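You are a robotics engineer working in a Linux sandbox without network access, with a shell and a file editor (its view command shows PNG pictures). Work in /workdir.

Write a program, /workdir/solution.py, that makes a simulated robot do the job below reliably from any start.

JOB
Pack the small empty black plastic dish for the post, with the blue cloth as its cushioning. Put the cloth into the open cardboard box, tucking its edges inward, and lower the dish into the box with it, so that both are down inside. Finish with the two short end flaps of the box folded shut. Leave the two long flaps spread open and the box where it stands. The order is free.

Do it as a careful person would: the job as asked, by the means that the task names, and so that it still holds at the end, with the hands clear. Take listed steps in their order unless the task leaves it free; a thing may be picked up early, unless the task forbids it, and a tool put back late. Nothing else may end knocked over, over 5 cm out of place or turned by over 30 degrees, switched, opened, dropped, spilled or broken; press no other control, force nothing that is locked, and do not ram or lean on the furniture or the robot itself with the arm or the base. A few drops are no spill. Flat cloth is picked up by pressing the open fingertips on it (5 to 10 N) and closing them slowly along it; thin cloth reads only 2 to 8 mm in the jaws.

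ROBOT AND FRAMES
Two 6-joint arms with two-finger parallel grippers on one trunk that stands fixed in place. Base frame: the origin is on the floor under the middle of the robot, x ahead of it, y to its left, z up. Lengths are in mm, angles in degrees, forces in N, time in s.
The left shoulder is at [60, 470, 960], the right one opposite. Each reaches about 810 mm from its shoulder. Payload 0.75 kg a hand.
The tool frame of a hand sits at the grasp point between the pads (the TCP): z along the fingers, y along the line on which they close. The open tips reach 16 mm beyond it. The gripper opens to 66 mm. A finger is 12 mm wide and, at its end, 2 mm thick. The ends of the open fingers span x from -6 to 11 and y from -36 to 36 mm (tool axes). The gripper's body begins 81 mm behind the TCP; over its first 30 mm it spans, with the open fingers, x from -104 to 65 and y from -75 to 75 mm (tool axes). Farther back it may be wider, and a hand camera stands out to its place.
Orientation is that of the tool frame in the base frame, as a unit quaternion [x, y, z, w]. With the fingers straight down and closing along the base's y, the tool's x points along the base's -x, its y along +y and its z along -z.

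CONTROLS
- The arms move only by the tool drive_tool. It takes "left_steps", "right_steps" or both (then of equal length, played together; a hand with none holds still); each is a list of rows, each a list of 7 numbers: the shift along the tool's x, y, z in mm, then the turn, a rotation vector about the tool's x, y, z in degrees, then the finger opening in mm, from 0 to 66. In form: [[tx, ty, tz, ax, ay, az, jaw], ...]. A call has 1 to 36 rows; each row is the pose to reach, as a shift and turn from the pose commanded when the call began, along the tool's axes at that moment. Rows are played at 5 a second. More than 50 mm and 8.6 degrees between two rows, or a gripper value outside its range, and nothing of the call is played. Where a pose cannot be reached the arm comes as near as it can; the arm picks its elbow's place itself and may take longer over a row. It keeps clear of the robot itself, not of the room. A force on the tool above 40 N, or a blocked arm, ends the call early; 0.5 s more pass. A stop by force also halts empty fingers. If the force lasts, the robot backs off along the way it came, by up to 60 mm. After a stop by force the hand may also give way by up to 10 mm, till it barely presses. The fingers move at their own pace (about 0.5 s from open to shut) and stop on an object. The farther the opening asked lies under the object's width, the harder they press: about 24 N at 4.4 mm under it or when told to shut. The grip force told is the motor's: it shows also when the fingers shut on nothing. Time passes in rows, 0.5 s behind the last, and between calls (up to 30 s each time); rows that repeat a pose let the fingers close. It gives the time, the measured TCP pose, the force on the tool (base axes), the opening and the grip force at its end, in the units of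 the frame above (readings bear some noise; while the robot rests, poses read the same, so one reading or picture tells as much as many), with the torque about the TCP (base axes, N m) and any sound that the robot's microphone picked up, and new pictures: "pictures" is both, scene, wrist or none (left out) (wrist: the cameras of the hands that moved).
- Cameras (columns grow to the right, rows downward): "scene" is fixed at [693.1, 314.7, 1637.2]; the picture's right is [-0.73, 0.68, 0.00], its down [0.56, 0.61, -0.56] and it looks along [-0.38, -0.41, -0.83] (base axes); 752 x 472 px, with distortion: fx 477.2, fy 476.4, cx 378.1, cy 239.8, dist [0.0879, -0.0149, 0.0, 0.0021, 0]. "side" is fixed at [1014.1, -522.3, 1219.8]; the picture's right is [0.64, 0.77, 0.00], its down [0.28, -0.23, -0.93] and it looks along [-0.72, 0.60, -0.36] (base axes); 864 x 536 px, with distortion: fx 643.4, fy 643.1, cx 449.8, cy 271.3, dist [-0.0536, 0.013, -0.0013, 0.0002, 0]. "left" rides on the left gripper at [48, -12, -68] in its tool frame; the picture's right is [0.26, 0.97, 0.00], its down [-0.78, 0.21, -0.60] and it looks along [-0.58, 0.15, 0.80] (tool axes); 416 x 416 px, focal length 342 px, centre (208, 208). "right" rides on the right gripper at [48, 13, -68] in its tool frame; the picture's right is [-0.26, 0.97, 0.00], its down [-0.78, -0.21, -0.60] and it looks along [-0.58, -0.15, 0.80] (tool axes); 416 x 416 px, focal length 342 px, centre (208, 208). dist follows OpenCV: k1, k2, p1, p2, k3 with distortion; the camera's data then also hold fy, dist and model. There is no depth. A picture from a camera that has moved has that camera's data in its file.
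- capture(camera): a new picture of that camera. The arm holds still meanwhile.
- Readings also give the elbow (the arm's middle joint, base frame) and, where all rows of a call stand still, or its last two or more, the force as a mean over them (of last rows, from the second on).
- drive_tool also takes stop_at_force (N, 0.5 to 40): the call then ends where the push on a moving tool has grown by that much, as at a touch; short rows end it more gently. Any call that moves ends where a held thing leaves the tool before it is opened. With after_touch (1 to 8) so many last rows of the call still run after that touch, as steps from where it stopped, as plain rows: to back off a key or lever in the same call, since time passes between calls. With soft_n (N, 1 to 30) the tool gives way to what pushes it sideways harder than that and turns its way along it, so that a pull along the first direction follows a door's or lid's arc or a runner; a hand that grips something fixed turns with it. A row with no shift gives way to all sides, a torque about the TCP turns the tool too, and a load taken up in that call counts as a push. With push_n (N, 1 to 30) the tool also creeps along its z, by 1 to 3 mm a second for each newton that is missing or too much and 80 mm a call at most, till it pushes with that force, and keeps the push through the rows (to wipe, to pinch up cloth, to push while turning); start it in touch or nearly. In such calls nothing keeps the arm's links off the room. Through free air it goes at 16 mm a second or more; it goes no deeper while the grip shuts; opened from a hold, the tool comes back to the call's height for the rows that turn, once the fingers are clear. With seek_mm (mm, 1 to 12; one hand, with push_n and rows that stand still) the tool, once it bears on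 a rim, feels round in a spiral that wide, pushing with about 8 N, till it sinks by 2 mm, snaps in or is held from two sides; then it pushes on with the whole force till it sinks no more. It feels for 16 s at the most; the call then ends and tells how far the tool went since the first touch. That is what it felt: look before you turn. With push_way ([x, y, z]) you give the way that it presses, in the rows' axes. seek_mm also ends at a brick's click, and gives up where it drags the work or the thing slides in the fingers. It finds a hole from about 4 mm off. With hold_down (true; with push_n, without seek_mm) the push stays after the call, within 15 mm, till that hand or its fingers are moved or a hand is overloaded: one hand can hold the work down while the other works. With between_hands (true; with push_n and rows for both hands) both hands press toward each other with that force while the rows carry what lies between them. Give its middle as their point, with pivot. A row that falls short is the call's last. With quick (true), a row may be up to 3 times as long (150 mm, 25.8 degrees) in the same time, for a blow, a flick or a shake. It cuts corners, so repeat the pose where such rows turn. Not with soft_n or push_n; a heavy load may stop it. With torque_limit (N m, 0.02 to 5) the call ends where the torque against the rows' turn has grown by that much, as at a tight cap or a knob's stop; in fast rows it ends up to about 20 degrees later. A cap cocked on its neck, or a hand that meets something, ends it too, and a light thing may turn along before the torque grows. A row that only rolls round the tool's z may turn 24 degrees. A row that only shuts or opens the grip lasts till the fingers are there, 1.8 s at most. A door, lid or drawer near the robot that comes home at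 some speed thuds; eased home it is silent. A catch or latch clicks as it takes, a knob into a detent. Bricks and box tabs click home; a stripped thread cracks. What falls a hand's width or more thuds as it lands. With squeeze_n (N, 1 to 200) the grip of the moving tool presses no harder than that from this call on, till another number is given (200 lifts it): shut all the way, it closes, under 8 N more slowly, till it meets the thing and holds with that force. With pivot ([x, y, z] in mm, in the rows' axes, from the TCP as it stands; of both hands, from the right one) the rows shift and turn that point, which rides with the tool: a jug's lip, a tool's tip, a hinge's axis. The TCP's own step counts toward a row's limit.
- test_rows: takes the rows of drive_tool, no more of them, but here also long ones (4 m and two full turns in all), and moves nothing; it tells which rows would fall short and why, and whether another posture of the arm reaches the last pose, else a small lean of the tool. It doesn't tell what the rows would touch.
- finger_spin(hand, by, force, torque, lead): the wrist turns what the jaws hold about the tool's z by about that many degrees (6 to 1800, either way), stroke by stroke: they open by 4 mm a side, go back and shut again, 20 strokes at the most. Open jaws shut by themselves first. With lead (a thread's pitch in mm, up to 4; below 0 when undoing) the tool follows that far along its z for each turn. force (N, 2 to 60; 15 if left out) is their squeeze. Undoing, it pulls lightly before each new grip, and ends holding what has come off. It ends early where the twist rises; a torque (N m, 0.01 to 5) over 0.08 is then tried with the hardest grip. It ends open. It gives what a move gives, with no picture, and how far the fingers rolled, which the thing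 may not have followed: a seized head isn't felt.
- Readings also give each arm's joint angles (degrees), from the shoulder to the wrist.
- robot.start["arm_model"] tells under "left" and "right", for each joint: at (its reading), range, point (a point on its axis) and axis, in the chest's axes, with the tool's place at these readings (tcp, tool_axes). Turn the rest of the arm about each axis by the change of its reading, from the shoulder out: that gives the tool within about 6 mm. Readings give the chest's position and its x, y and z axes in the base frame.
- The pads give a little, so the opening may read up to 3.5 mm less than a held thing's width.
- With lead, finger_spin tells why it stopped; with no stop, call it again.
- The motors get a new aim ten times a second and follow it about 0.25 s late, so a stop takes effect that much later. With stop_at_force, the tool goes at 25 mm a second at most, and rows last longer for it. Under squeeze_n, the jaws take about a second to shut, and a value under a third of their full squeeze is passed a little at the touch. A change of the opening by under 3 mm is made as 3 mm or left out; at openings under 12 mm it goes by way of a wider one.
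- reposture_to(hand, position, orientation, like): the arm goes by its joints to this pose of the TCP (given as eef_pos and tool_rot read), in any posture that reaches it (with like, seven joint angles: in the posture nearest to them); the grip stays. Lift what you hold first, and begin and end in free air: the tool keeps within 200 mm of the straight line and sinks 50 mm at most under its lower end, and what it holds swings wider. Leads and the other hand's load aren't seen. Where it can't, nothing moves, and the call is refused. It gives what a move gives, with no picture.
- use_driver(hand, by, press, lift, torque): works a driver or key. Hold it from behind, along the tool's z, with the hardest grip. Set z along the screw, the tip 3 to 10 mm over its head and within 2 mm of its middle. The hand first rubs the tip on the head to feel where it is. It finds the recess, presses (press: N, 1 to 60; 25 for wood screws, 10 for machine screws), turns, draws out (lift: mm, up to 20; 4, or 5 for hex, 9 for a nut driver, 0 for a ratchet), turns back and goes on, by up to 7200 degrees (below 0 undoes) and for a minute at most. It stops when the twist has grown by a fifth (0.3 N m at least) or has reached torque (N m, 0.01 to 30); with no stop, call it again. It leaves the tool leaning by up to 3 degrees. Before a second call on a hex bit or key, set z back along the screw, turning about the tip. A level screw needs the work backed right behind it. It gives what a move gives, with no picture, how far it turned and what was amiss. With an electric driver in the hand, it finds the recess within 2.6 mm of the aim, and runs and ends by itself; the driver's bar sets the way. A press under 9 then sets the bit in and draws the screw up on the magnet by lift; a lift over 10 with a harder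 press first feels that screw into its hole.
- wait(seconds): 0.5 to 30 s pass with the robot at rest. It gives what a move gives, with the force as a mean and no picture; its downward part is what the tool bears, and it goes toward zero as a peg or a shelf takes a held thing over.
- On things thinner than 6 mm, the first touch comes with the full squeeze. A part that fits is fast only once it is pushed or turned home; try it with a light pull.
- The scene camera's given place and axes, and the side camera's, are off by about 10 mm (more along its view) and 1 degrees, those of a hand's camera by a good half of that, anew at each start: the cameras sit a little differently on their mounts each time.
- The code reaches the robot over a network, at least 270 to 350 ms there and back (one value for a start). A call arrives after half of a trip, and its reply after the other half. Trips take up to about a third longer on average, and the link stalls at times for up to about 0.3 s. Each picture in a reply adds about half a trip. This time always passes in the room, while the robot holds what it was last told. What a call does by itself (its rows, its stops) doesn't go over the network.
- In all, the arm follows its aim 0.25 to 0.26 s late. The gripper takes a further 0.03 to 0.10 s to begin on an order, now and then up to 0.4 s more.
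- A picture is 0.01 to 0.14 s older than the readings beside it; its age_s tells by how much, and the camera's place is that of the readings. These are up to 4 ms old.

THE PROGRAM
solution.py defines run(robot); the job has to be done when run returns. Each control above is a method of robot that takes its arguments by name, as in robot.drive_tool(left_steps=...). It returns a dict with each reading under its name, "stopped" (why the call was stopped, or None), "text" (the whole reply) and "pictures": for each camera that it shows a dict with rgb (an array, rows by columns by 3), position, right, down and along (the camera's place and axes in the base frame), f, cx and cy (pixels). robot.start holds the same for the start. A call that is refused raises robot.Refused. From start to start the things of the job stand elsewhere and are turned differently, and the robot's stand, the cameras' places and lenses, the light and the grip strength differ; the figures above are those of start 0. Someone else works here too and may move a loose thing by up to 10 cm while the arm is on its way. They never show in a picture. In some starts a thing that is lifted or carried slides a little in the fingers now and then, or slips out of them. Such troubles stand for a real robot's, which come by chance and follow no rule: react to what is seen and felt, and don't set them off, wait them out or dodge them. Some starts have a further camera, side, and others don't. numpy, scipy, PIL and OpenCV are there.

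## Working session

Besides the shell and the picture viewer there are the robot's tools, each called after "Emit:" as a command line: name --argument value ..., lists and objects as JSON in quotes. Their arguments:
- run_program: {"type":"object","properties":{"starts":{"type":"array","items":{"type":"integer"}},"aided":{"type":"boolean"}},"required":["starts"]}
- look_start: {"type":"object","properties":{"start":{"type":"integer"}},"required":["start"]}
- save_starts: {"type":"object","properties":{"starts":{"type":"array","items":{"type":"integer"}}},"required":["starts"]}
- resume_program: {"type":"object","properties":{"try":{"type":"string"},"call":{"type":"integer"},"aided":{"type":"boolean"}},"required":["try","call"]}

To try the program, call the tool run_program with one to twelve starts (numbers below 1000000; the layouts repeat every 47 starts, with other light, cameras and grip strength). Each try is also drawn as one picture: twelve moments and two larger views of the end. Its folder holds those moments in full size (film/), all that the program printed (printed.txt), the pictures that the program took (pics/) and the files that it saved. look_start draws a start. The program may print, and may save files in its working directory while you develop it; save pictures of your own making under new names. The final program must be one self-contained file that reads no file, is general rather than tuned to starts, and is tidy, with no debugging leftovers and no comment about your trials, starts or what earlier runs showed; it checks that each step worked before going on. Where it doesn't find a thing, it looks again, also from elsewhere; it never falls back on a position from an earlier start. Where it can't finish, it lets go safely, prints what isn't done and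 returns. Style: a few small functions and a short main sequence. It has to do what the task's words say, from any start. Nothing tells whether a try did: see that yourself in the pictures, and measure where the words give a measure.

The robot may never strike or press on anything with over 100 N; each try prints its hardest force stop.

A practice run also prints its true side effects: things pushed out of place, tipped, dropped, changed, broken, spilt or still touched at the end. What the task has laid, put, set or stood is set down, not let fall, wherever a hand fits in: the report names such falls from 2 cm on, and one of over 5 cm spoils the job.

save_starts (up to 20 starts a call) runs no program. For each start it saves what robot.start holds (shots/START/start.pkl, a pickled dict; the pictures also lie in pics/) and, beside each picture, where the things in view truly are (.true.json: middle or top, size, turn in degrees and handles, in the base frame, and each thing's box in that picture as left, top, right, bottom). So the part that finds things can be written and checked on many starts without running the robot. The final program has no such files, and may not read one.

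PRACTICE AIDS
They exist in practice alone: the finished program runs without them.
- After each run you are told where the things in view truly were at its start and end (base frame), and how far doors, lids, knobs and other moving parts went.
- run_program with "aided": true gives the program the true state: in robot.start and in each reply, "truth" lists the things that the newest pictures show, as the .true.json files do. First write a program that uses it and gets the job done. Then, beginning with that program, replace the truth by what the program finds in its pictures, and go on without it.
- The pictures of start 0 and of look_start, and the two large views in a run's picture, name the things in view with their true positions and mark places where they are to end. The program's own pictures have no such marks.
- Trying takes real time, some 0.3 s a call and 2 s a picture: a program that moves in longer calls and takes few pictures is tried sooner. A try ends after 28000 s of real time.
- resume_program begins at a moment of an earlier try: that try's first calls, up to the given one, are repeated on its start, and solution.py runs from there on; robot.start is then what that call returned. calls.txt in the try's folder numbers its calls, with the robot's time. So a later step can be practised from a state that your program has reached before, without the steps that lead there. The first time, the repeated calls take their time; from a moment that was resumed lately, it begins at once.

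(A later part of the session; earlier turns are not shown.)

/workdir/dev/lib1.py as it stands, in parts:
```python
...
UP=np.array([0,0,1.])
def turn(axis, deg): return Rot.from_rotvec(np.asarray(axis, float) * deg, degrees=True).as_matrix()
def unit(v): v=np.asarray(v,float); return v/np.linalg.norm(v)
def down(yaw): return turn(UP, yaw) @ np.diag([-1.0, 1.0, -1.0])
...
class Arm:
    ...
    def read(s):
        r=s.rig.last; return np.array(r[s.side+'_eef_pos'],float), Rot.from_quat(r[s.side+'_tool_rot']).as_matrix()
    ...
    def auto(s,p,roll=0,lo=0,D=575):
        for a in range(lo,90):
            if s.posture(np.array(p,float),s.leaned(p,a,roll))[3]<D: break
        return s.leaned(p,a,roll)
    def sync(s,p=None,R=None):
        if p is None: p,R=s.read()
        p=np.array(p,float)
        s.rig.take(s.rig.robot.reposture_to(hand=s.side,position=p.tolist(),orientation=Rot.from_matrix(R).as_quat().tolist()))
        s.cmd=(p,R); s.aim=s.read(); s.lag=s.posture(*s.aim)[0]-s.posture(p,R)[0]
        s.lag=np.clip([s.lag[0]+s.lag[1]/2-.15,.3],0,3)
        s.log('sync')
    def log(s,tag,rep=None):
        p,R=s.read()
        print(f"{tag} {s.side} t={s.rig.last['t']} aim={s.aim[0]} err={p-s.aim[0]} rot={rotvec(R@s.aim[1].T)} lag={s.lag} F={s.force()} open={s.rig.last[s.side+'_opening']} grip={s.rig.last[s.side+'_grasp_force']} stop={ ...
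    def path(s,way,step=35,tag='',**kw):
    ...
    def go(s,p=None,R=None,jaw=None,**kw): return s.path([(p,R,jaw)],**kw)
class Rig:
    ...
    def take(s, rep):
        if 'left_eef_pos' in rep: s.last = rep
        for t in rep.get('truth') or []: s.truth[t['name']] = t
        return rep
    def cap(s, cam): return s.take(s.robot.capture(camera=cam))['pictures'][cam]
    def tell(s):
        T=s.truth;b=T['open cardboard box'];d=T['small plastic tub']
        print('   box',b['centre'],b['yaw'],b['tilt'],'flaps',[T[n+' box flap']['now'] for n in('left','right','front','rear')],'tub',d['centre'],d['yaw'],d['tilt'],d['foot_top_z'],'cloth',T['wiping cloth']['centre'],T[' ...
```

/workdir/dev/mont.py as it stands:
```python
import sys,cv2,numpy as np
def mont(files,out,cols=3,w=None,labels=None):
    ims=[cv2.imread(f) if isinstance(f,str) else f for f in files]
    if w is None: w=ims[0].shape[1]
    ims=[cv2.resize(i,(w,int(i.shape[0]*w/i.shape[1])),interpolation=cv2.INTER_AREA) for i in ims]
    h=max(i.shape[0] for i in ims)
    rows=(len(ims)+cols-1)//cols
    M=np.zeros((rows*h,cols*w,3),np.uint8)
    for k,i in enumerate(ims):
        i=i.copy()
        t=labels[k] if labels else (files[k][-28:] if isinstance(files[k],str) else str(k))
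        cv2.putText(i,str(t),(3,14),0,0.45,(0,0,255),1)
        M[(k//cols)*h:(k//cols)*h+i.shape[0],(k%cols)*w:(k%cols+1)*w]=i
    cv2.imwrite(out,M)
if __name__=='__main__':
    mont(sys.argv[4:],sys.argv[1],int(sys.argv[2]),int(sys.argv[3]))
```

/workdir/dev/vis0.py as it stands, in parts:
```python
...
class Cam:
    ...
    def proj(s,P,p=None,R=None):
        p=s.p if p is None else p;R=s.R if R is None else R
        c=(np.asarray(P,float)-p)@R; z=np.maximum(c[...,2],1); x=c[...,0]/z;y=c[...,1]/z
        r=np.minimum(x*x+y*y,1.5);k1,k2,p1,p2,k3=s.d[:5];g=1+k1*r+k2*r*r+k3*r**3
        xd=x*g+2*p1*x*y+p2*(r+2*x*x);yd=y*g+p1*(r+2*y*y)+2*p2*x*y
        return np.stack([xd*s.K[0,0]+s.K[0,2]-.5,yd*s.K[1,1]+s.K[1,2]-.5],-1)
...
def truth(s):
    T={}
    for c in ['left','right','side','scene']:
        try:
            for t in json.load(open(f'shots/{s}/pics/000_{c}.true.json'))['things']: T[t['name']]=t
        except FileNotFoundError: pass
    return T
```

```bash
cd /workdir; cut -c1-220 runs/007_start4/printed.txt | head -42
```

```text
sync left t=1.9 aim=[ 253.3  378.  1075.9] err=[0. 0. 0.] rot=[0. 0. 0.] lag=[1.1 0.3] F=[ 9.9 -8.   5.4] open=66.0 grip=0.0 stop=None real=3
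sync right t=3.5 aim=[ 245.1 -134.6  962.8] err=[0. 0. 0.] rot=[0. 0. 0.] lag=[0.  0.3] F=[3.1 4.2 6.7] open=66.0 grip=0.1 stop=None real=4
 right t=5.5 aim=[ 239. -136.  943.] err=[ 0.7 -1.8  0.6] rot=[-0.2  0.2  0.2] lag=[ 0.2 -0.2] F=[1.4 3.4 7.5] open=0.0 grip=25.6 stop=None real=7
 right t=6.7 aim=[ 239. -136.  898.] err=[ 0.5 -0.9  1.5] rot=[-0.2  0.2  0.1] lag=[ 0.2 -0.2] F=[2.3 3.5 6.5] open=0.0 grip=26.0 stop=None real=9
   box [386.0, -85.0, 804.0] -161.0 0 flaps [-30.0, -30.0, -80.0, -80.0] tub [542.0, 96.0, 780.0] -29.0 0 [761.0, 799.0] cloth [573.0, -250.0, 764.0] 766.0
 right t=8.7 aim=[ 279.7 -121.9  898. ] err=[-1.1  0.9  1.4] rot=[ 0.3 -0.3  0.1] lag=[0.2 0.9] F=[ -9.6 -13.6  -1.6] open=0.0 grip=26.0 stop=None real=12
   box [404.0, -79.0, 804.0] -161.0 0 flaps [-30.0, -25.8, -80.0, -80.0] tub [542.0, 96.0, 780.0] -29.0 0 [761.0, 799.0] cloth [573.0, -250.0, 764.0] 766.0
 right t=10.3 aim=[ 305.2 -113.1  898. ] err=[-0.9  1.1  0.6] rot=[ 0.3 -0.3  0.1] lag=[0.2 0.9] F=[-11.9 -15.7  -1.5] open=0.0 grip=26.0 stop=None real=19
   box [431.0, -69.0, 804.0] -161.0 0 flaps [-30.0, -26.7, -80.0, -80.0] tub [542.0, 96.0, 780.0] -29.0 0 [761.0, 799.0] cloth [573.0, -250.0, 764.0] 766.0
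 right t=11.7 aim=[ 317.4 -108.8  888. ] err=[-2.3 -0.3  0.5] rot=[-0.1 -0.   0.1] lag=[0.2 0.9] F=[-10.4 -13.5   0.3] open=0.0 grip=25.2 stop=None real=24
   box [453.0, -61.0, 804.0] -160.0 0 flaps [-30.0, -42.8, -80.0, -80.0] tub [542.0, 96.0, 780.0] -29.0 0 [761.0, 799.0] cloth [576.0, -250.0, 764.0] 778.0
 right t=13.5 aim=[ 324.1 -106.5  868. ] err=[-1.4  0.3  1. ] rot=[0.  0.  0.1] lag=[0.2 0.9] F=[-10.1 -12.3   0.4] open=0.0 grip=26.1 stop=None real=34
   box [472.0, -55.0, 804.0] -160.0 0 flaps [-30.0, -65.3, -80.0, -80.0] tub [547.0, 103.0, 780.0] -24.0 0 [761.0, 799.0] cloth [575.0, -250.0, 764.0] 783.0
 right t=15.1 aim=[ 324.1 -106.5  913. ] err=[ 0.5  0.8 -1.4] rot=[ 0.2 -0.1  0.1] lag=[2.2 0.9] F=[-1.5 -3.8 -8.4] open=0.0 grip=26.1 stop=None real=39
   box [473.0, -54.0, 804.0] -160.0 0 flaps [-30.0, -65.3, -80.0, -80.0] tub [547.0, 104.0, 780.0] -23.0 0 [761.0, 799.0] cloth [575.0, -250.0, 764.0] 783.0
 right t=18.0 aim=[ 324.1 -106.5  858. ] err=[-1.4 -1.4  0.3] rot=[-0.   0.2  0.2] lag=[ 0.2 -0.2] F=[1.3 3.1 6.3] open=0.0 grip=25.9 stop=None real=46
   box [476.0, -54.0, 804.0] -160.0 0 flaps [-30.0, -74.3, -80.0, -80.0] tub [548.0, 105.0, 780.0] -23.0 0 [761.0, 799.0] cloth [575.0, -250.0, 764.0] 783.0
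 right t=19.9 aim=[ 324.1 -106.5  913. ] err=[ 1.1  1.1 -1.2] rot=[0.  0.  0.2] lag=[2.2 0.9] F=[-1.8 -3.3 -7.8] open=0.0 grip=25.4 stop=None real=50
   box [476.0, -54.0, 804.0] -160.0 0 flaps [-30.0, -75.2, -80.0, -80.0] tub [548.0, 105.0, 780.0] -23.0 0 [761.0, 799.0] cloth [575.0, -250.0, 764.0] 783.0
 right t=23.0 aim=[ 324.1 -106.5  851. ] err=[-0.6 -0.3 -0.6] rot=[-0.3  0.2  0.1] lag=[ 0.2 -0.2] F=[2.5 3.5 5.6] open=0.0 grip=25.7 stop=None real=57
   box [479.0, -53.0, 804.0] -160.0 0 flaps [-30.0, -80.0, -80.0, -80.0] tub [549.0, 106.0, 780.0] -22.0 0 [761.0, 799.0] cloth [575.0, -250.0, 764.0] 784.0
 right t=25.0 aim=[ 324.1 -106.5  913. ] err=[ 0.9  0.8 -1.2] rot=[ 0.3 -0.2  0.2] lag=[2.2 0.9] F=[-1.9 -2.2 -9.6] open=0.0 grip=26.0 stop=None real=60
   box [479.0, -53.0, 804.0] -160.0 0 flaps [-30.0, -80.0, -80.0, -80.0] tub [549.0, 106.0, 780.0] -22.0 0 [761.0, 799.0] cloth [575.0, -250.0, 764.0] 784.0
 right t=28.4 aim=[ 324.1 -106.5  843. ] err=[-0.6 -0.4 -0.1] rot=[-0.2  0.1  0.3] lag=[ 0.2 -0.2] F=[2.1 3.6 5.7] open=0.0 grip=26.2 stop=None real=67
   box [482.0, -52.0, 804.0] -160.0 0 flaps [-30.0, -80.0, -80.0, -80.0] tub [549.0, 107.0, 780.0] -21.0 0 [761.0, 799.0] cloth [575.0, -250.0, 764.0] 784.0
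 right t=30.4 aim=[ 324.1 -106.5  913. ] err=[ 0.8  0.5 -0.8] rot=[ 0.2 -0.2  0.2] lag=[2.2 0.9] F=[-1.  -4.4 -9.7] open=0.0 grip=26.1 stop=None real=70
   box [482.0, -52.0, 804.0] -160.0 0 flaps [-30.0, -80.0, -80.0, -80.0] tub [549.0, 107.0, 780.0] -21.0 0 [761.0, 799.0] cloth [575.0, -250.0, 764.0] 784.0
 right t=34.0 aim=[ 324.1 -106.5  835. ] err=[-1.2 -1.   0.6] rot=[-0.1 -0.   0.2] lag=[ 0.2 -0.2] F=[3.1 4.3 5.2] open=0.0 grip=26.0 stop=None real=77
   box [484.0, -52.0, 804.0] -160.0 0 flaps [-30.0, -80.0, -80.0, -80.0] tub [550.0, 107.0, 780.0] -20.0 0 [761.0, 799.0] cloth [575.0, -250.0, 764.0] 784.0
 right t=36.2 aim=[ 324.1 -106.5  913. ] err=[ 1.1  0.7 -0.5] rot=[-0.1 -0.2  0.2] lag=[2.2 0.9] F=[-1.6 -1.5 -9.6] open=0.0 grip=26.3 stop=None real=81
   box [484.0, -52.0, 804.0] -160.0 0 flaps [-30.0, -80.0, -80.0, -80.0] tub [550.0, 107.0, 780.0] -20.0 0 [761.0, 799.0] cloth [575.0, -250.0, 764.0] 784.0
   box [484.0, -52.0, 804.0] -160.0 0 flaps [-30.0, -80.0, -80.0, -80.0] tub [550.0, 107.0, 780.0] -20.0 0 [761.0, 799.0] cloth [575.0, -250.0, 764.0] 784.0
 right t=49.0 aim=[ 324.1 -106.5  963. ] err=[ 0.9  0.1 -1.7] rot=[ 0.1 -0.1  0.1] lag=[2.2 0.9] F=[-1.3 -2.3 -9.4] open=0.0 grip=25.6 stop=None real=92
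sync right t=51.1 aim=[622.4  -2.7 946.8] err=[0. 0. 0.] rot=[0. 0. 0.] lag=[0.9 0.3] F=[-22.9 -18.7  -0.5] open=0.0 grip=26.2 stop=None real=95
 right t=52.6 aim=[626.7  -3.1 942. ] err=[-2.  -0.8 -1.2] rot=[  8.7 -24.1  10.5] lag=[3.6 0.9] F=[-10.9  -9.4   1.3] open=0.0 grip=25.7 stop=None real=97
 right t=53.6 aim=[626.7  -3.1 897. ] err=[-2.3 -0.6 41.9] rot=[  8.7 -23.9  10.5] lag=[0.2 0.9] F=[-7.2 -6.5  0.9] open=0.0 grip=25.7 stop=None real=98
   box [484.0, -52.0, 804.0] -160.0 0 flaps [-30.0, -80.0, -80.0, -80.0] tub [550.0, 107.0, 780.0] -20.0 0 [761.0, 799.0] cloth [575.0, -250.0, 764.0] 784.0
 right t=55.6 aim=[586.2 -17.6 897. ] err=[ -8.5 -11.4  35.5] rot=[  9.9 -24.6  10.9] lag=[3.4 0.9] F=[22.4 19.1 -0.3] open=0.0 grip=25.7 stop=None real=101
   box [484.0, -52.0, 804.0] -160.0 0 flaps [-30.0, -80.0, -80.0, -80.0] tub [550.0, 107.0, 780.0] -20.0 0 [761.0, 799.0] cloth [575.0, -250.0, 764.0] 784.0
 right t=57.2 aim=[560.8 -26.6 897. ] err=[ -2.7 -14.8  23.7] rot=[  9.9 -24.6  10.9] lag=[3.3 0.9] F=[21.  16.  -1.9] open=0.0 grip=25.4 stop=None real=104
   box [484.0, -52.0, 804.0] -160.0 0 flaps [-30.0, -80.0, -80.0, -80.0] tub [550.0, 107.0, 780.0] -20.0 0 [761.0, 799.0] cloth [575.0, -250.0, 764.0] 784.0
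 right t=58.6 aim=[548.5 -31.  887. ] err=[  5.5 -14.   18.2] rot=[  9.3 -24.4  10.7] lag=[ 3.2 -0.2] F=[16.9 13.1 -0.4] open=0.0 grip=25.5 stop=None real=106
```

View /workdir/runs/007_start4/film.png

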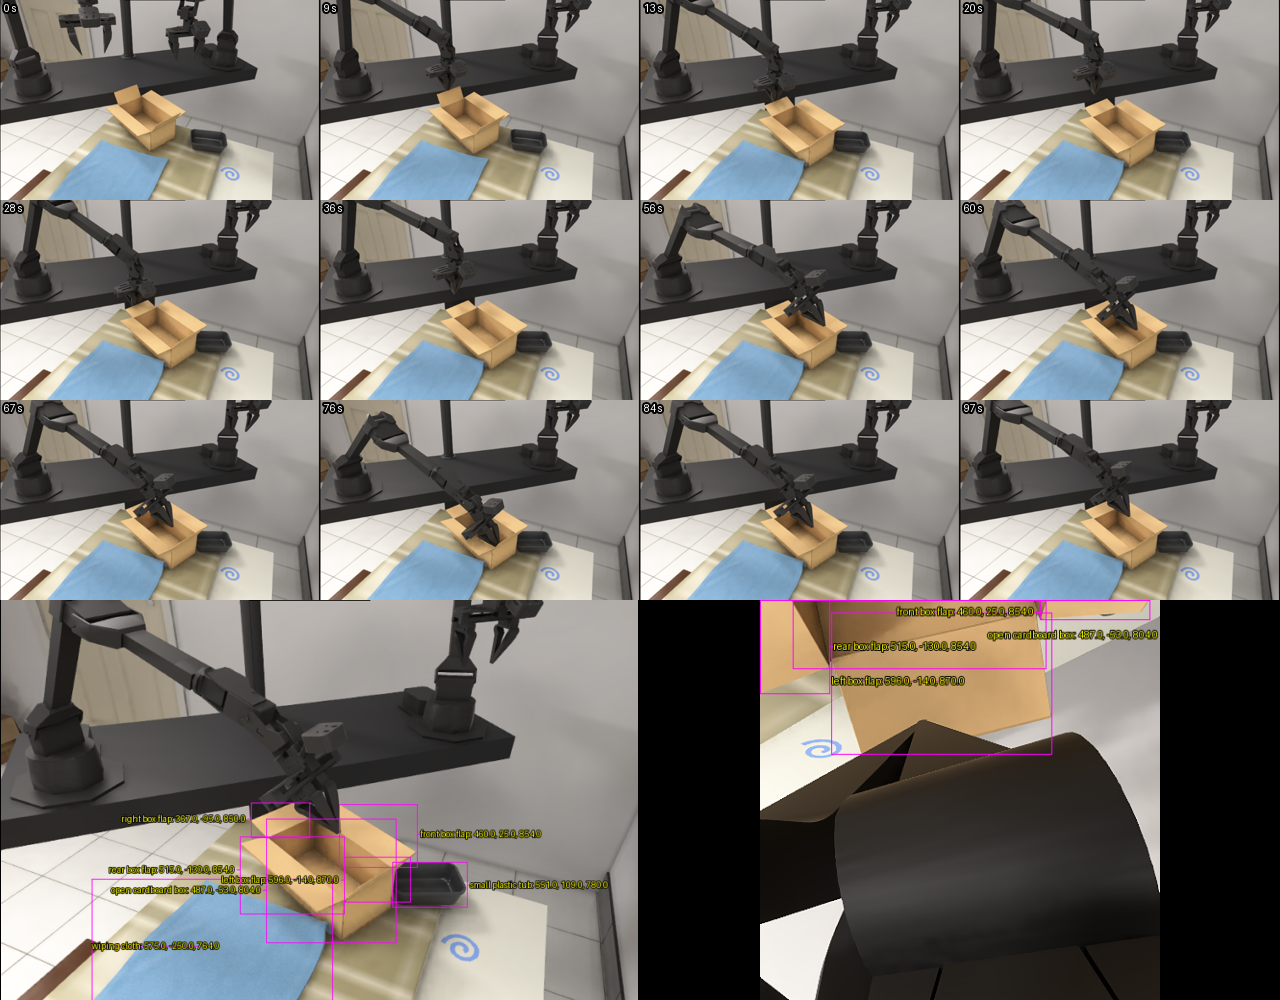

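```bash
cd /workdir; cat > dev/e3.py <<'E'
def run(robot):
    g = Rig(robot); a=g.right
    g.left.sync([250,380,1080],down(0))
    name='right box flap'
    def frame():
        f=g.truth[name];piv=np.array(f['pivot']);bc=np.array(g.truth['open cardboard box']['centre']);return piv,unit((bc-piv)*[1,1,0])
    piv,u=frame();v=np.cross(UP,u)
    def pose(th,r,lean=0,side=0):
        d=u*np.sin(np.radians(th))+UP*np.cos(np.radians(th));n=np.cross(v,d)
        z=-d;y=-n;R=np.array([np.cross(y,z),y,z]).T@turn([0,1,0],lean)
        return piv+d*r-n*1.5+n*side-16*R[:,2],R
    p,R=pose(0,90);print(R)
    a.sync(p,R);a.go(*pose(0,70,side=-12),60,pictures='both');g.tell()
    a.go(*pose(0,12,side=-12),60,step=15,pictures='both');g.tell()
    a.path([(*pose(0,12,side=-12*j/60),j) for j in (50,40,30,20,10,0)],pictures='both');g.tell()
    a.path([(*pose(t,12),0) for t in (5,10,15,20)],pictures='both');g.tell()
    a.path([(*pose(t,12),0) for t in (25,30,35,40)],pictures='both');g.tell()
    a.go(*pose(40,12,side=-6),25,pictures='both');g.tell()
    a.go(*pose(40,75,side=-6),25,pictures='both');g.tell()
    piv,u=frame()
    R=down(19);at=lambda U,W: piv+u*U+UP*W-16*R[:,2]
    a.go(at(20,70),R,0);a.go(at(20,28),step=8,pictures='scene');g.tell()
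    a.go(at(30,15),step=6,pictures='scene');g.tell()
    for W in (2,-6,-14,-22):
        a.go(at(32,W),step=8,pictures='scene');g.tell()
        a.go(at(32,45),step=15,pictures='scene');g.tell()
    g.take(robot.wait(seconds=10));g.cap('scene');g.tell()
    a.go(at(35,100))
E
cat dev/lib1.py dev/e3.py > solution.py
```

```text
(no output)
```

Emit:
run_program --starts '[4]' --aided true

```text
start 4: the program ran to its end; ended at 54 s after 23 calls; force stops 1, the hardest at 45 N; side effects: none; picture: runs/008_start4/film.png
truly, at the start (base frame, mm): wiping cloth middle [573.0, -250.0, 764.0], its own corners [[558.0, -59.0, 764.0], [388.0, -256.0, 765.0], [585.0, -430.0, 764.0], [755.0, -234.0, 765.0]], 100% lying open; box top [386.0, -85.0, 767.0], turned -161.0 degrees; small plastic tub middle [542.0, 96.0, 780.0], turned -29.0 degrees; left box flap middle [495.0, -47.0, 870.0], turned to -30.0 degrees (shut 90.0, open -12.0); right box flap middle [277.0, -123.0, 870.0], turned to -30.0 degrees (shut 90.0, open -12.0); front box flap middle [359.0, -8.0, 854.0], turned to -80.0 degrees (shut 90.0, open -12.0); rear box flap middle [413.0, -162.0, 854.0], turned to -80.0 degrees (shut 90.0, open -12.0); open cardboard box middle [386.0, -85.0, 804.0], turned -161.0 degrees
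truly, at the end (base frame, mm): wiping cloth middle [573.0, -250.0, 764.0], its own corners [[558.0, -59.0, 764.0], [388.0, -256.0, 765.0], [585.0, -430.0, 764.0], [755.0, -234.0, 765.0]], 100% lying open; box top [393.0, -78.0, 767.0], turned -162.0 degrees; small plastic tub middle [542.0, 96.0, 780.0], turned -29.0 degrees; left box flap middle [503.0, -41.0, 870.0], turned to -30.1 degrees (shut 90.0, open -12.0); right box flap middle [323.0, -101.0, 848.0], turned to 90.0 degrees (shut 90.0, open -12.0); rear box flap middle [419.0, -156.0, 854.0], turned to -80.0 degrees (shut 90.0, open -12.0); front box flap middle [368.0, 0.0, 854.0], turned to -80.0 degrees (shut 90.0, open -12.0); open cardboard box middle [393.0, -78.0, 804.0], turned -162.0 degrees
truly, parts that move: left box flap turns from 90 (shut) to -12 (open) degrees: -30 at the start, -30.1 to -30 on the way, -30.1 at the end; right box flap turns from 90 (shut) to -12 (open) degrees: -30 at the start, -30 to 90 on the way, 90 at the end; front box flap turns from 90 (shut) to -12 (open) degrees: -80 at the start, -80 to -80 on the way, -80 at the end; rear box flap turns from 90 (shut) to -12 (open) degrees: -80 at the start, -80 to -80 on the way, -80 at the end
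0 grip=26.0 stop=None real=43
   box [388.0, -86.0, 804.0] -162.0 0 flaps [-30.1, 90.0, -80.0, -80.0] tub [542.0, 96.0, 780.0] -29.0 0 [761.0, 799.0] cloth [573.0, -250.0, 764.0] 766.0
 right t=29.7 aim=[ 322.4 -107.9  857. ] err=[-0.5  0.3  9.5] rot=[ 0.1 -0.1 -0.1] lag=[ 0.2 -0.2] F=[ 1.9  4.4 22.1] open=0.0 grip=25.4 stop=None real=46
   box [388.0, -85.0, 804.0] -162.0 0 flaps [-30.1, 90.0, -80.0, -80.0] tub [542.0, 96.0, 780.0] -29.0 0 [761.0, 799.0] cloth [573.0, -250.0, 764.0] 766.0
 right t=31.5 aim=[ 322.4 -107.9  908. ] err=[ 0.5  1.2 -0.5] rot=[-0.   0.1 -0.2] lag=[2.2 0.9] F=[-1.6 -2.  -9.6] open=0.0 grip=25.6 stop=None real=49
   box [388.0, -85.0, 804.0] -162.0 0 flaps [-30.1, 90.0, -80.0, -80.0] tub [542.0, 96.0, 780.0] -29.0 0 [761.0, 799.0] cloth [573.0, -250.0, 764.0] 766.0
 right t=34.1 aim=[ 322.4 -107.9  849. ] err=[ 0.5  1.5 17.3] rot=[ 0.8 -0.5 -0.2] lag=[ 0.2 -0.2] F=[ 1.7  1.7 31.3] open=0.0 grip=25.7 stop=None real=52
   box [390.0, -83.0, 804.0] -162.0 0 flaps [-30.1, 90.0, -80.0, -80.0] tub [542.0, 96.0, 780.0] -29.0 0 [761.0, 799.0] cloth [573.0, -250.0, 764.0] 766.0
 right t=35.9 aim=[ 322.4 -107.9  908. ] err=[ 0.1  0.6 -0.1] rot=[ 0.2 -0.1 -0.2] lag=[2.2 0.9] F=[-2.8 -2.  -9.4] open=0.0 grip=25.4 stop=None real=55
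   box [390.0, -83.0, 804.0] -162.0 0 flaps [-30.1, 90.0, -80.0, -80.0] tub [542.0, 96.0, 780.0] -29.0 0 [761.0, 799.0] cloth [573.0, -250.0, 764.0] 766.0
 right t=38.9 aim=[ 322.4 -107.9  841. ] err=[ 1.8  3.8 26.1] rot=[ 1.7 -1.2 -0.1] lag=[ 0.2 -0.2] F=[-1.2 -2.6 -0.9] open=0.0 grip=0.1 stop=stopped in row 9 (right hand): the force on the tool passed its limit at 45 N (the readings are from after the stop); the commanded pose is now the measured one real=58
   box [393.0, -78.0, 804.0] -162.0 0 flaps [-30.1, 90.0, -80.0, -80.0] tub [542.0, 96.0, 780.0] -29.0 0 [761.0, 799.0] cloth [573.0, -250.0, 764.0] 766.0
 right t=40.9 aim=[ 322.4 -107.9  908. ] err=[ 3.3  4.6 32.9] rot=[ 2.5 -1.9 -0.2] lag=[2.2 0.9] F=[-2.3 -2.4 -8.2] open=0.0 grip=0.1 stop=None real=61
   box [393.0, -78.0, 804.0] -162.0 0 flaps [-30.1, 90.0, -80.0, -80.0] tub [542.0, 96.0, 780.0] -29.0 0 [761.0, 799.0] cloth [573.0, -250.0, 764.0] 766.0
   box [393.0, -78.0, 804.0] -162.0 0 flaps [-30.1, 90.0, -80.0, -80.0] tub [542.0, 96.0, 780.0] -29.0 0 [761.0, 799.0] cloth [573.0, -250.0, 764.0] 766.0
 right t=53.6 aim=[ 325.2 -106.9  963. ] err=[ 0.1  1.8 32. ] rot=[ 2.6 -1.9 -0.2] lag=[2.2 0.9] F=[-1.5 -2.7 -9.1] open=0.0 grip=0.1 stop=None real=71
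```

```bash
cd /workdir; cut -c1-180 runs/008_start4/printed.txt | sed 's/tub .*//' | head -36;  python3 dev/mont.py dev/m1.png 4 416 $(ls runs/008_start4/pics/*_right.png | head -9 | tail -8)
```

```text
sync left t=1.9 aim=[ 253.4  377.1 1075.9] err=[0. 0. 0.] rot=[0. 0. 0.] lag=[1.2 0.3] F=[ 9.9 -8.1  5.4] open=66.0 grip=0.0 stop=None real=3
[[ 0.3 -0.9  0. ]
 [-0.9 -0.3  0. ]
 [ 0.   0.  -1. ]]
sync right t=4.2 aim=[ 290.5 -119.3  951.9] err=[0. 0. 0.] rot=[0. 0. 0.] lag=[0.1 0.3] F=[ 0.8 -0.4  4.2] open=66.0 grip=0.1 stop=None real=6
 right t=5.2 aim=[ 278.2 -122.4  933. ] err=[ 0.5 -2.  -0.3] rot=[-0.3  0.   0.1] lag=[ 2.  -0.2] F=[ 9.2 15.4  1.5] open=60.1 grip=0.1 stop=None real=8
   box [386.0, -85.0, 804.0] -161.0 0 flaps [-30.0, -30.0, -80.0, -80.0] 
 right t=7.1 aim=[ 278.2 -122.4  875. ] err=[-0.  -0.9  0.3] rot=[-0.2  0.1  0.1] lag=[ 0.2 -0.2] F=[2.3 3.8 6.8] open=60.1 grip=0.0 stop=None real=11
   box [386.0, -85.0, 804.0] -161.0 0 flaps [-30.0, -30.0, -80.0, -80.0] 
 right t=9.5 aim=[ 289.6 -118.5  875. ] err=[0.1 1.7 0.6] rot=[ 0.4 -0.2  0.2] lag=[0.2 0.9] F=[-10.4 -14.4   1.5] open=1.9 grip=32.9 stop=None real=15
   box [386.0, -88.0, 804.0] -163.0 0 flaps [-30.1, 1.0, -80.0, -80.0] 
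 right t=11.4 aim=[ 298.7 -115.3  873.8] err=[ 0.6  1.  -0.4] rot=[ 0.2 -0.6  0.2] lag=[0.2 0.9] F=[-12.6 -14.5  -0.3] open=1.9 grip=33.2 stop=None real=18
   box [387.0, -87.0, 804.0] -162.0 0 flaps [-30.1, 20.4, -80.0, -80.0] 
 right t=13.4 aim=[ 306.9 -112.5  869.4] err=[ 0.4  0.4 -1.4] rot=[ 0.  -0.7  0.4] lag=[0.2 0.9] F=[-17.1 -19.2   0.1] open=1.9 grip=33.1 stop=None real=22
   box [388.0, -86.0, 805.0] -162.0 1 flaps [-30.1, 40.3, -80.0, -80.0] 
 right t=15.2 aim=[ 302.6 -114.   873.3] err=[-0.4 -1.6 -4.8] rot=[-0.6  0.4  0.1] lag=[ 2.1 -0.2] F=[18.7 18.8 -3.4] open=24.8 grip=0.0 stop=None real=25
   box [388.0, -86.0, 804.0] -162.0 0 flaps [-30.1, 40.5, -80.0, -80.0] 
 right t=16.8 aim=[ 340.8 -100.7  921.5] err=[-0.4  0.8 -2.9] rot=[-0.1 -0.4  0.1] lag=[0.2 0.9] F=[-22.4 -23.1  -2.2] open=24.8 grip=0.1 stop=None real=28
   box [388.0, -86.0, 804.0] -162.0 0 flaps [-30.1, 40.5, -80.0, -80.0] 
 right t=20.7 aim=[ 311.  -111.7  933. ] err=[-0.5 -0.9 -0.6] rot=[-0.1  0.3  0.1] lag=[ 2.1 -0.2] F=[10.8 15.5  0.8] open=0.0 grip=26.0 stop=None real=32
 right t=22.7 aim=[ 311.  -111.7  891. ] err=[-1.  -1.  -0.2] rot=[-0.2  0.3  0. ] lag=[ 0.2 -0.2] F=[2.8 4.1 6.7] open=0.0 grip=25.7 stop=None real=35
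   box [388.0, -86.0, 804.0] -162.0 0 flaps [-30.1, 41.9, -80.0, -80.0] 
 right t=24.3 aim=[ 320.5 -108.5  878. ] err=[-1.4  0.5  0.4] rot=[-0.   0.1 -0.1] lag=[0.2 0.9] F=[-10.9 -13.6   0.4] open=0.0 grip=25.7 stop=None real=38
   box [388.0, -86.0, 804.0] -162.0 0 flaps [-30.1, 69.4, -80.0, -80.0] 
 right t=25.7 aim=[ 322.4 -107.9  865. ] err=[-1.3 -0.   1.6] rot=[-0.2  0.2 -0.1] lag=[ 0.2 -0.2] F=[ 2.3  3.1 10.1] open=0.0 grip=25.4 stop=None real=40
   box [388.0, -86.0, 804.0] -162.0 0 flaps [-30.1, 90.0, -80.0, -80.0] 
 right t=27.3 aim=[ 322.4 -107.9  908. ] err=[-0.3  0.2 -1.3] rot=[ 0.   0.  -0.2] lag=[2.2 0.9] F=[-1.4 -3.2 -9.6] open=0.0 grip=26.0 stop=None real=43
   box [388.0, -86.0, 804.0] -162.0 0 flaps [-30.1, 90.0, -80.0, -80.0] 
 right t=29.7 aim=[ 322.4 -107.9  857. ] err=[-0.5  0.3  9.5] rot=[ 0.1 -0.1 -0.1] lag=[ 0.2 -0.2] F=[ 1.9  4.4 22.1] open=0.0 grip=25.4 stop=None real=46
   box [388.0, -85.0, 804.0] -162.0 0 flaps [-30.1, 90.0, -80.0, -80.0] 
 right t=31.5 aim=[ 322.4 -107.9  908. ] err=[ 0.5  1.2 -0.5] rot=[-0.   0.1 -0.2] lag=[2.2 0.9] F=[-1.6 -2.  -9.6] open=0.0 grip=25.6 stop=None real=49
   box [388.0, -85.0, 804.0] -162.0 0 flaps [-30.1, 90.0, -80.0, -80.0] 
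 right t=34.1 aim=[ 322.4 -107.9  849. ] err=[ 0.5  1.5 17.3] rot=[ 0.8 -0.5 -0.2] lag=[ 0.2 -0.2] F=[ 1.7  1.7 31.3] open=0.0 grip=25.7 stop=None real=52
   box [390.0, -83.0, 804.0] -162.0 0 flaps [-30.1, 90.0, -80.0, -80.0] 
 right t=35.9 aim=[ 322.4 -107.9  908. ] err=[ 0.1  0.6 -0.1] rot=[ 0.2 -0.1 -0.2] lag=[2.2 0.9] F=[-2.8 -2.  -9.4] open=0.0 grip=25.4 stop=None real=55
   box [390.0, -83.0, 804.0] -162.0 0 flaps [-30.1, 90.0, -80.0, -80.0] 
```

View /workdir/runs/008_start4/film.png

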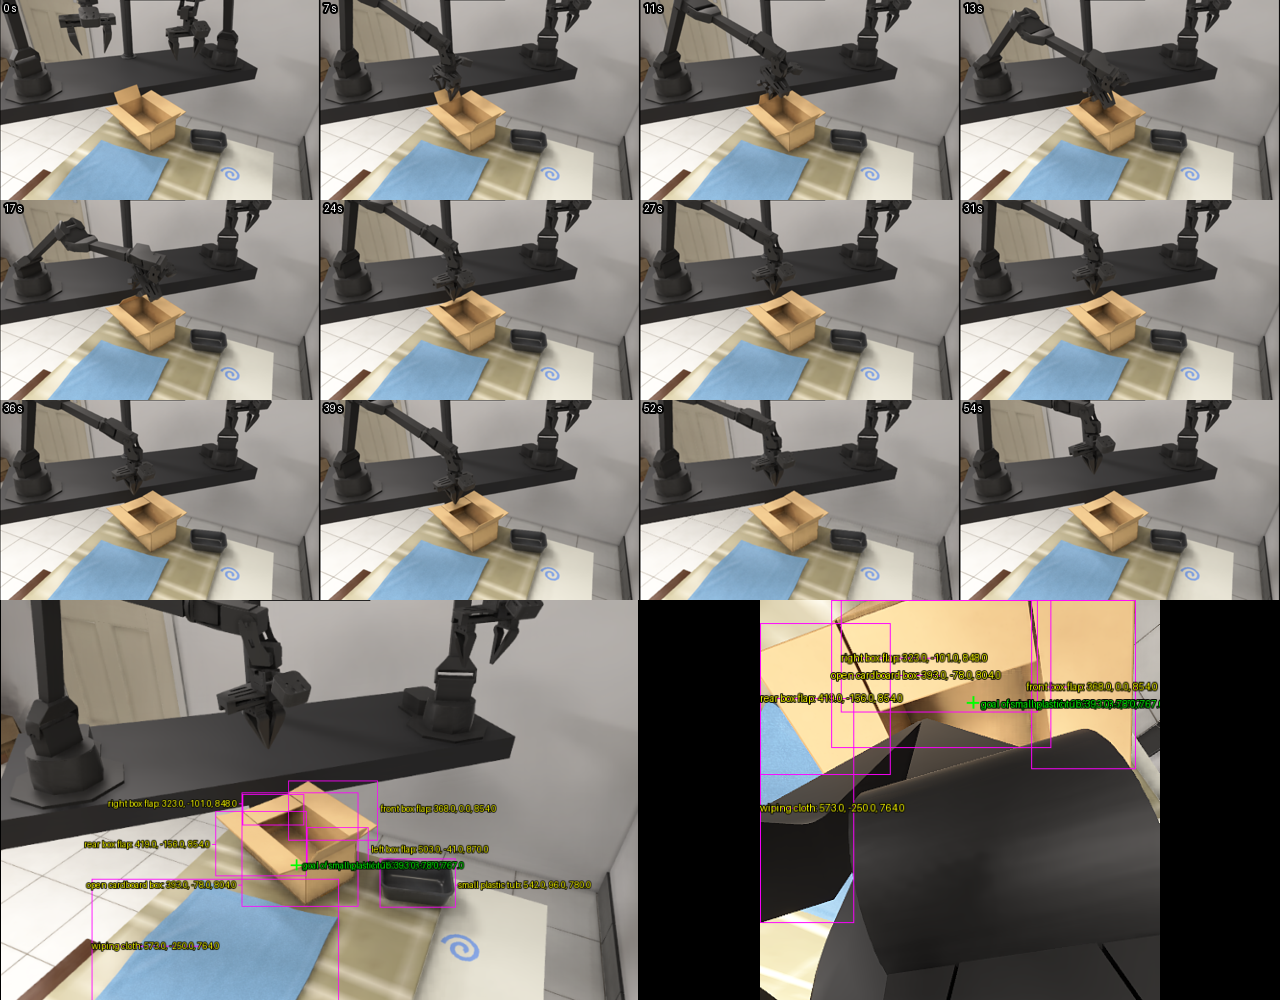

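```bash
cd /workdir; cat > dev/e4.py <<'E'
def run(robot):
    g = Rig(robot); a=g.left; log=[]
    d=g.truth['small plastic tub'];c=np.array(d['centre'])
    g.right.sync([250,-380,1080],down(0))
    a.sync(c+[-60,40,200],a.auto(c+[-60,40,200]))
    rad=unit((c-a.shoulder)*[1,1,0])
    for back,z,lean,roll in [(100,980,0,0),(60,900,0,0),(30,850,0,0),(0,850,0,45),(0,850,0,-45),(60,860,20,0),(100,830,35,0)]:
        p=c-rad*back;p[2]=z
        log.append(a.go(p,a.auto(p,roll,lean),pictures='wrist'))
    a.go([450,200,1050],a.auto([450,200,1050]));a.go([300,350,1080],down(0))
    b=g.right
    cam=robot.start['pictures']['side'];v=cam['position']-np.array([600,-200,1030]);yaw=np.degrees(np.arctan2(v[1],v[0]))
    for y,j in((0,66),(0,0),(90,0),(-90,66)):
        b.sync([560,-250,1000],down(yaw+y));b.go(jaw=j);log.append((b.read(),g.cap('side')))
    pickle.dump(log,open('log.pkl','wb'))
E
cat dev/lib1.py dev/e4.py > solution.py
```

```text
(no output)
```

Emit:
run_program --starts '[30]' --aided true

```text
start 30: the program ran to its end; ended at 41 s after 23 calls; force stops 0; side effects: none; picture: runs/009_start30/film.png
truly, at the start (base frame, mm): wiping cloth middle [573.0, -179.0, 764.0], its own corners [[558.0, 12.0, 764.0], [388.0, -186.0, 765.0], [585.0, -360.0, 764.0], [755.0, -163.0, 765.0]], 100% lying open; box top [395.0, -6.0, 767.0], turned -137.0 degrees; small plastic tub middle [505.0, 160.0, 780.0], turned 149.0 degrees; left box flap middle [480.0, 72.0, 870.0], turned to -30.0 degrees (shut 90.0, open -12.0); right box flap middle [310.0, -85.0, 870.0], turned to -30.0 degrees (shut 90.0, open -12.0); front box flap middle [340.0, 54.0, 854.0], turned to -80.0 degrees (shut 90.0, open -12.0); rear box flap middle [451.0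, -67.0, 854.0], turned to -80.0 degrees (shut 90.0, open -12.0); open cardboard box middle [395.0, -6.0, 804.0], turned -137.0 degrees
truly, at the end (base frame, mm): wiping cloth middle [573.0, -179.0, 764.0], its own corners [[558.0, 12.0, 764.0], [388.0, -186.0, 765.0], [585.0, -360.0, 764.0], [755.0, -163.0, 765.0]], 100% lying open; box top [395.0, -6.0, 767.0], turned -137.0 degrees; small plastic tub middle [505.0, 160.0, 780.0], turned 149.0 degrees; left box flap middle [477.0, 70.0, 872.0], turned to -19.8 degrees (shut 90.0, open -12.0); right box flap middle [310.0, -85.0, 870.0], turned to -30.0 degrees (shut 90.0, open -12.0); rear box flap middle [451.0, -66.0, 854.0], turned to -80.0 degrees (shut 90.0, open -12.0); open cardboard box middle [395.0, -6.0, 804.0], turned -137.0 degrees; front box flap middle [339.0, 54.0, 854.0], turned to -80.0 degrees (shut 90.0, open -12.0); small wrapped parcel middle [864.0, -497.0, 774.0], turned 117.0 degrees
truly, parts that move: left box flap turns from 90 (shut) to -12 (open) degrees: -30 at the start, -30 to -19.8 on the way, -19.8 at the end; right box flap turns from 90 (shut) to -12 (open) degrees: -30 at the start, -30 to -30 on the way, -30 at the end; front box flap turns from 90 (shut) to -12 (open) degrees: -80 at the start, -80 to -80 on the way, -80 at the end; rear box flap turns from 90 (shut) to -12 (open) degrees: -80 at the start, -80 to -80 on the way, -80 at the end
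0.4  0.6 -0.1] lag=[ 2.2 -0.2] F=[ 15.6 -10.6   3.3] open=66.0 grip=0.1 stop=None real=5
 left t=6.3 aim=[455.8 194.3 900. ] err=[-1.3  1.1  1.5] rot=[ 0.   0.1 -0.1] lag=[0.2 0.9] F=[-14.3   9.6  -1.1] open=66.0 grip=0.0 stop=None real=7
 left t=7.8 aim=[480.4 177.1 850. ] err=[-0.6  0.6  1. ] rot=[ 0.1  0.2 -0.1] lag=[0.2 0.9] F=[-14.6  10.1   1.3] open=66.0 grip=0.1 stop=None real=10
 left t=10.2 aim=[505. 160. 850.] err=[ 1.1 -0.6 -0.1] rot=[-0.3 -0.4  0.4] lag=[0.2 0.9] F=[-18.9  12.9  -0.9] open=66.0 grip=0.0 stop=None real=13
 left t=13.9 aim=[505. 160. 850.] err=[ 0.9 -0.7 -0.6] rot=[-0.1 -0.  -0.2] lag=[0.2 0.9] F=[-18.5  13.3  -0.6] open=66.0 grip=0.1 stop=None real=17
 left t=16.6 aim=[455.8 194.3 860. ] err=[-2.6 -0.1 -1.2] rot=[0.3 0.4 0.2] lag=[ 2.4 -0.2] F=[ 14.3 -10.8  -4.3] open=66.0 grip=0.1 stop=None real=21
 left t=18.5 aim=[422.9 217.2 830. ] err=[-1.4 -2.2 -1.7] rot=[ 0.2  0.5 -0.1] lag=[ 2.2 -0.2] F=[11.1 -7.4 -7.7] open=66.0 grip=0.0 stop=None real=23
 left t=20.9 aim=[ 450.  200. 1050.] err=[ 0.5 -0.4 -0.1] rot=[-0.5 -0.7  0. ] lag=[0.2 0.9] F=[-17.2  10.7  -9. ] open=66.0 grip=0.0 stop=None real=26
 left t=23.2 aim=[ 300.  350. 1080.] err=[ 2.3 -0.4  0.2] rot=[-0.1 -0.1 -0.5] lag=[ 1.3 -0.2] F=[ 9.5 -6.5  4.6] open=66.0 grip=0.1 stop=None real=29
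sync right t=25.9 aim=[ 558.  -250.   992.8] err=[0. 0. 0.] rot=[0. 0. 0.] lag=[0.6 0.3] F=[-30.1 -12.4  -9.9] open=66.0 grip=0.0 stop=None real=32
 right t=27.0 aim=[ 558.  -250.   992.8] err=[0.7 0.1 0.1] rot=[ 0.1 -0.2 -0. ] lag=[0.6 0.3] F=[-11.1  -4.9  -1.9] open=66.0 grip=0.0 stop=None real=33
sync right t=28.6 aim=[ 558.9 -249.8  993. ] err=[0. 0. 0.] rot=[0. 0. 0.] lag=[0.6 0.3] F=[-30.4 -13.4  -9.2] open=66.0 grip=0.1 stop=None real=35
 right t=30.2 aim=[ 558.9 -249.8  993. ] err=[ 0.5 -0.5 -3.2] rot=[-0.2  0.3  0. ] lag=[0.6 0.3] F=[-25.9 -11.7  -9. ] open=0.0 grip=25.9 stop=None real=37
sync right t=33.0 aim=[ 559.7 -249.5  980.7] err=[0. 0. 0.] rot=[0. 0. 0.] lag=[1.8 0.3] F=[24.6 11.   8.3] open=0.0 grip=25.7 stop=None real=40
 right t=34.0 aim=[ 559.7 -249.5  980.7] err=[ 0.2 -0.5 -1.7] rot=[-0.1  0.1  0.2] lag=[1.8 0.3] F=[18.6  8.   4.4] open=0.0 grip=26.1 stop=None real=42
sync right t=38.0 aim=[ 559.2 -249.8  985.6] err=[0. 0. 0.] rot=[0. 0. 0.] lag=[1.4 0.3] F=[-21.9  -9.  -10. ] open=0.0 grip=26.3 stop=None real=46
 right t=40.1 aim=[ 559.2 -249.8  985.6] err=[-0.4 -0.8 -1. ] rot=[-0.2  0.2  0. ] lag=[1.4 0.3] F=[-20.4  -8.8  -9.7] open=66.0 grip=0.1 stop=None real=48
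```

```bash
cd /workdir; cat > dev/an5.py <<'E'
import sys;sys.path.insert(0,'dev')
from vis0 import *;from mont import mont
log=pickle.load(open('runs/009_start30/log.pkl','rb'))
mont([Cam(l['pictures']['left']).rgb[...,::-1] for l in log[:7]],'dev/m1.png',4,480)
ims=[]
for (p,R),pic in log[7:]:
    c=Cam(pic);v=c.p-p;ax=0 if abs(v@R[:,0])<abs(v@R[:,1]) else 1
    k=2.2;a,b=np.meshgrid(np.arange(-130,130,1/k),np.arange(-300,50,1/k))
    U=c.proj(p+a[...,None]*R[:,ax]+b[...,None]*R[:,2]).astype(np.float32)
    im=cv2.remap(c.rgb[...,::-1],U[...,0],U[...,1],cv2.INTER_CUBIC);im=np.uint8(255*(im/255.)**.6)
    for t in range(-125,130,25): cv2.line(im,(int((t+130)*k),0),(int((t+130)*k),2000),(0,200,0) if t else (0,0,255),1);cv2.putText(im,str(t),(int((t+130)*k),760),0,.4,(0,0,255))
    for t in range(-300,50,25): cv2.line(im,(0,int((t+300)*k)),(2000,int((t+300)*k)),(0,200,0) if t else (0,0,255),1);cv2.putText(im,str(t),(0,int((t+300)*k)),0,.4,(0,0,255))
    ims.append(im)
mont(ims,'dev/m2.png',4,480)
E
python3 dev/an5.py
```

```text
(no output)
```

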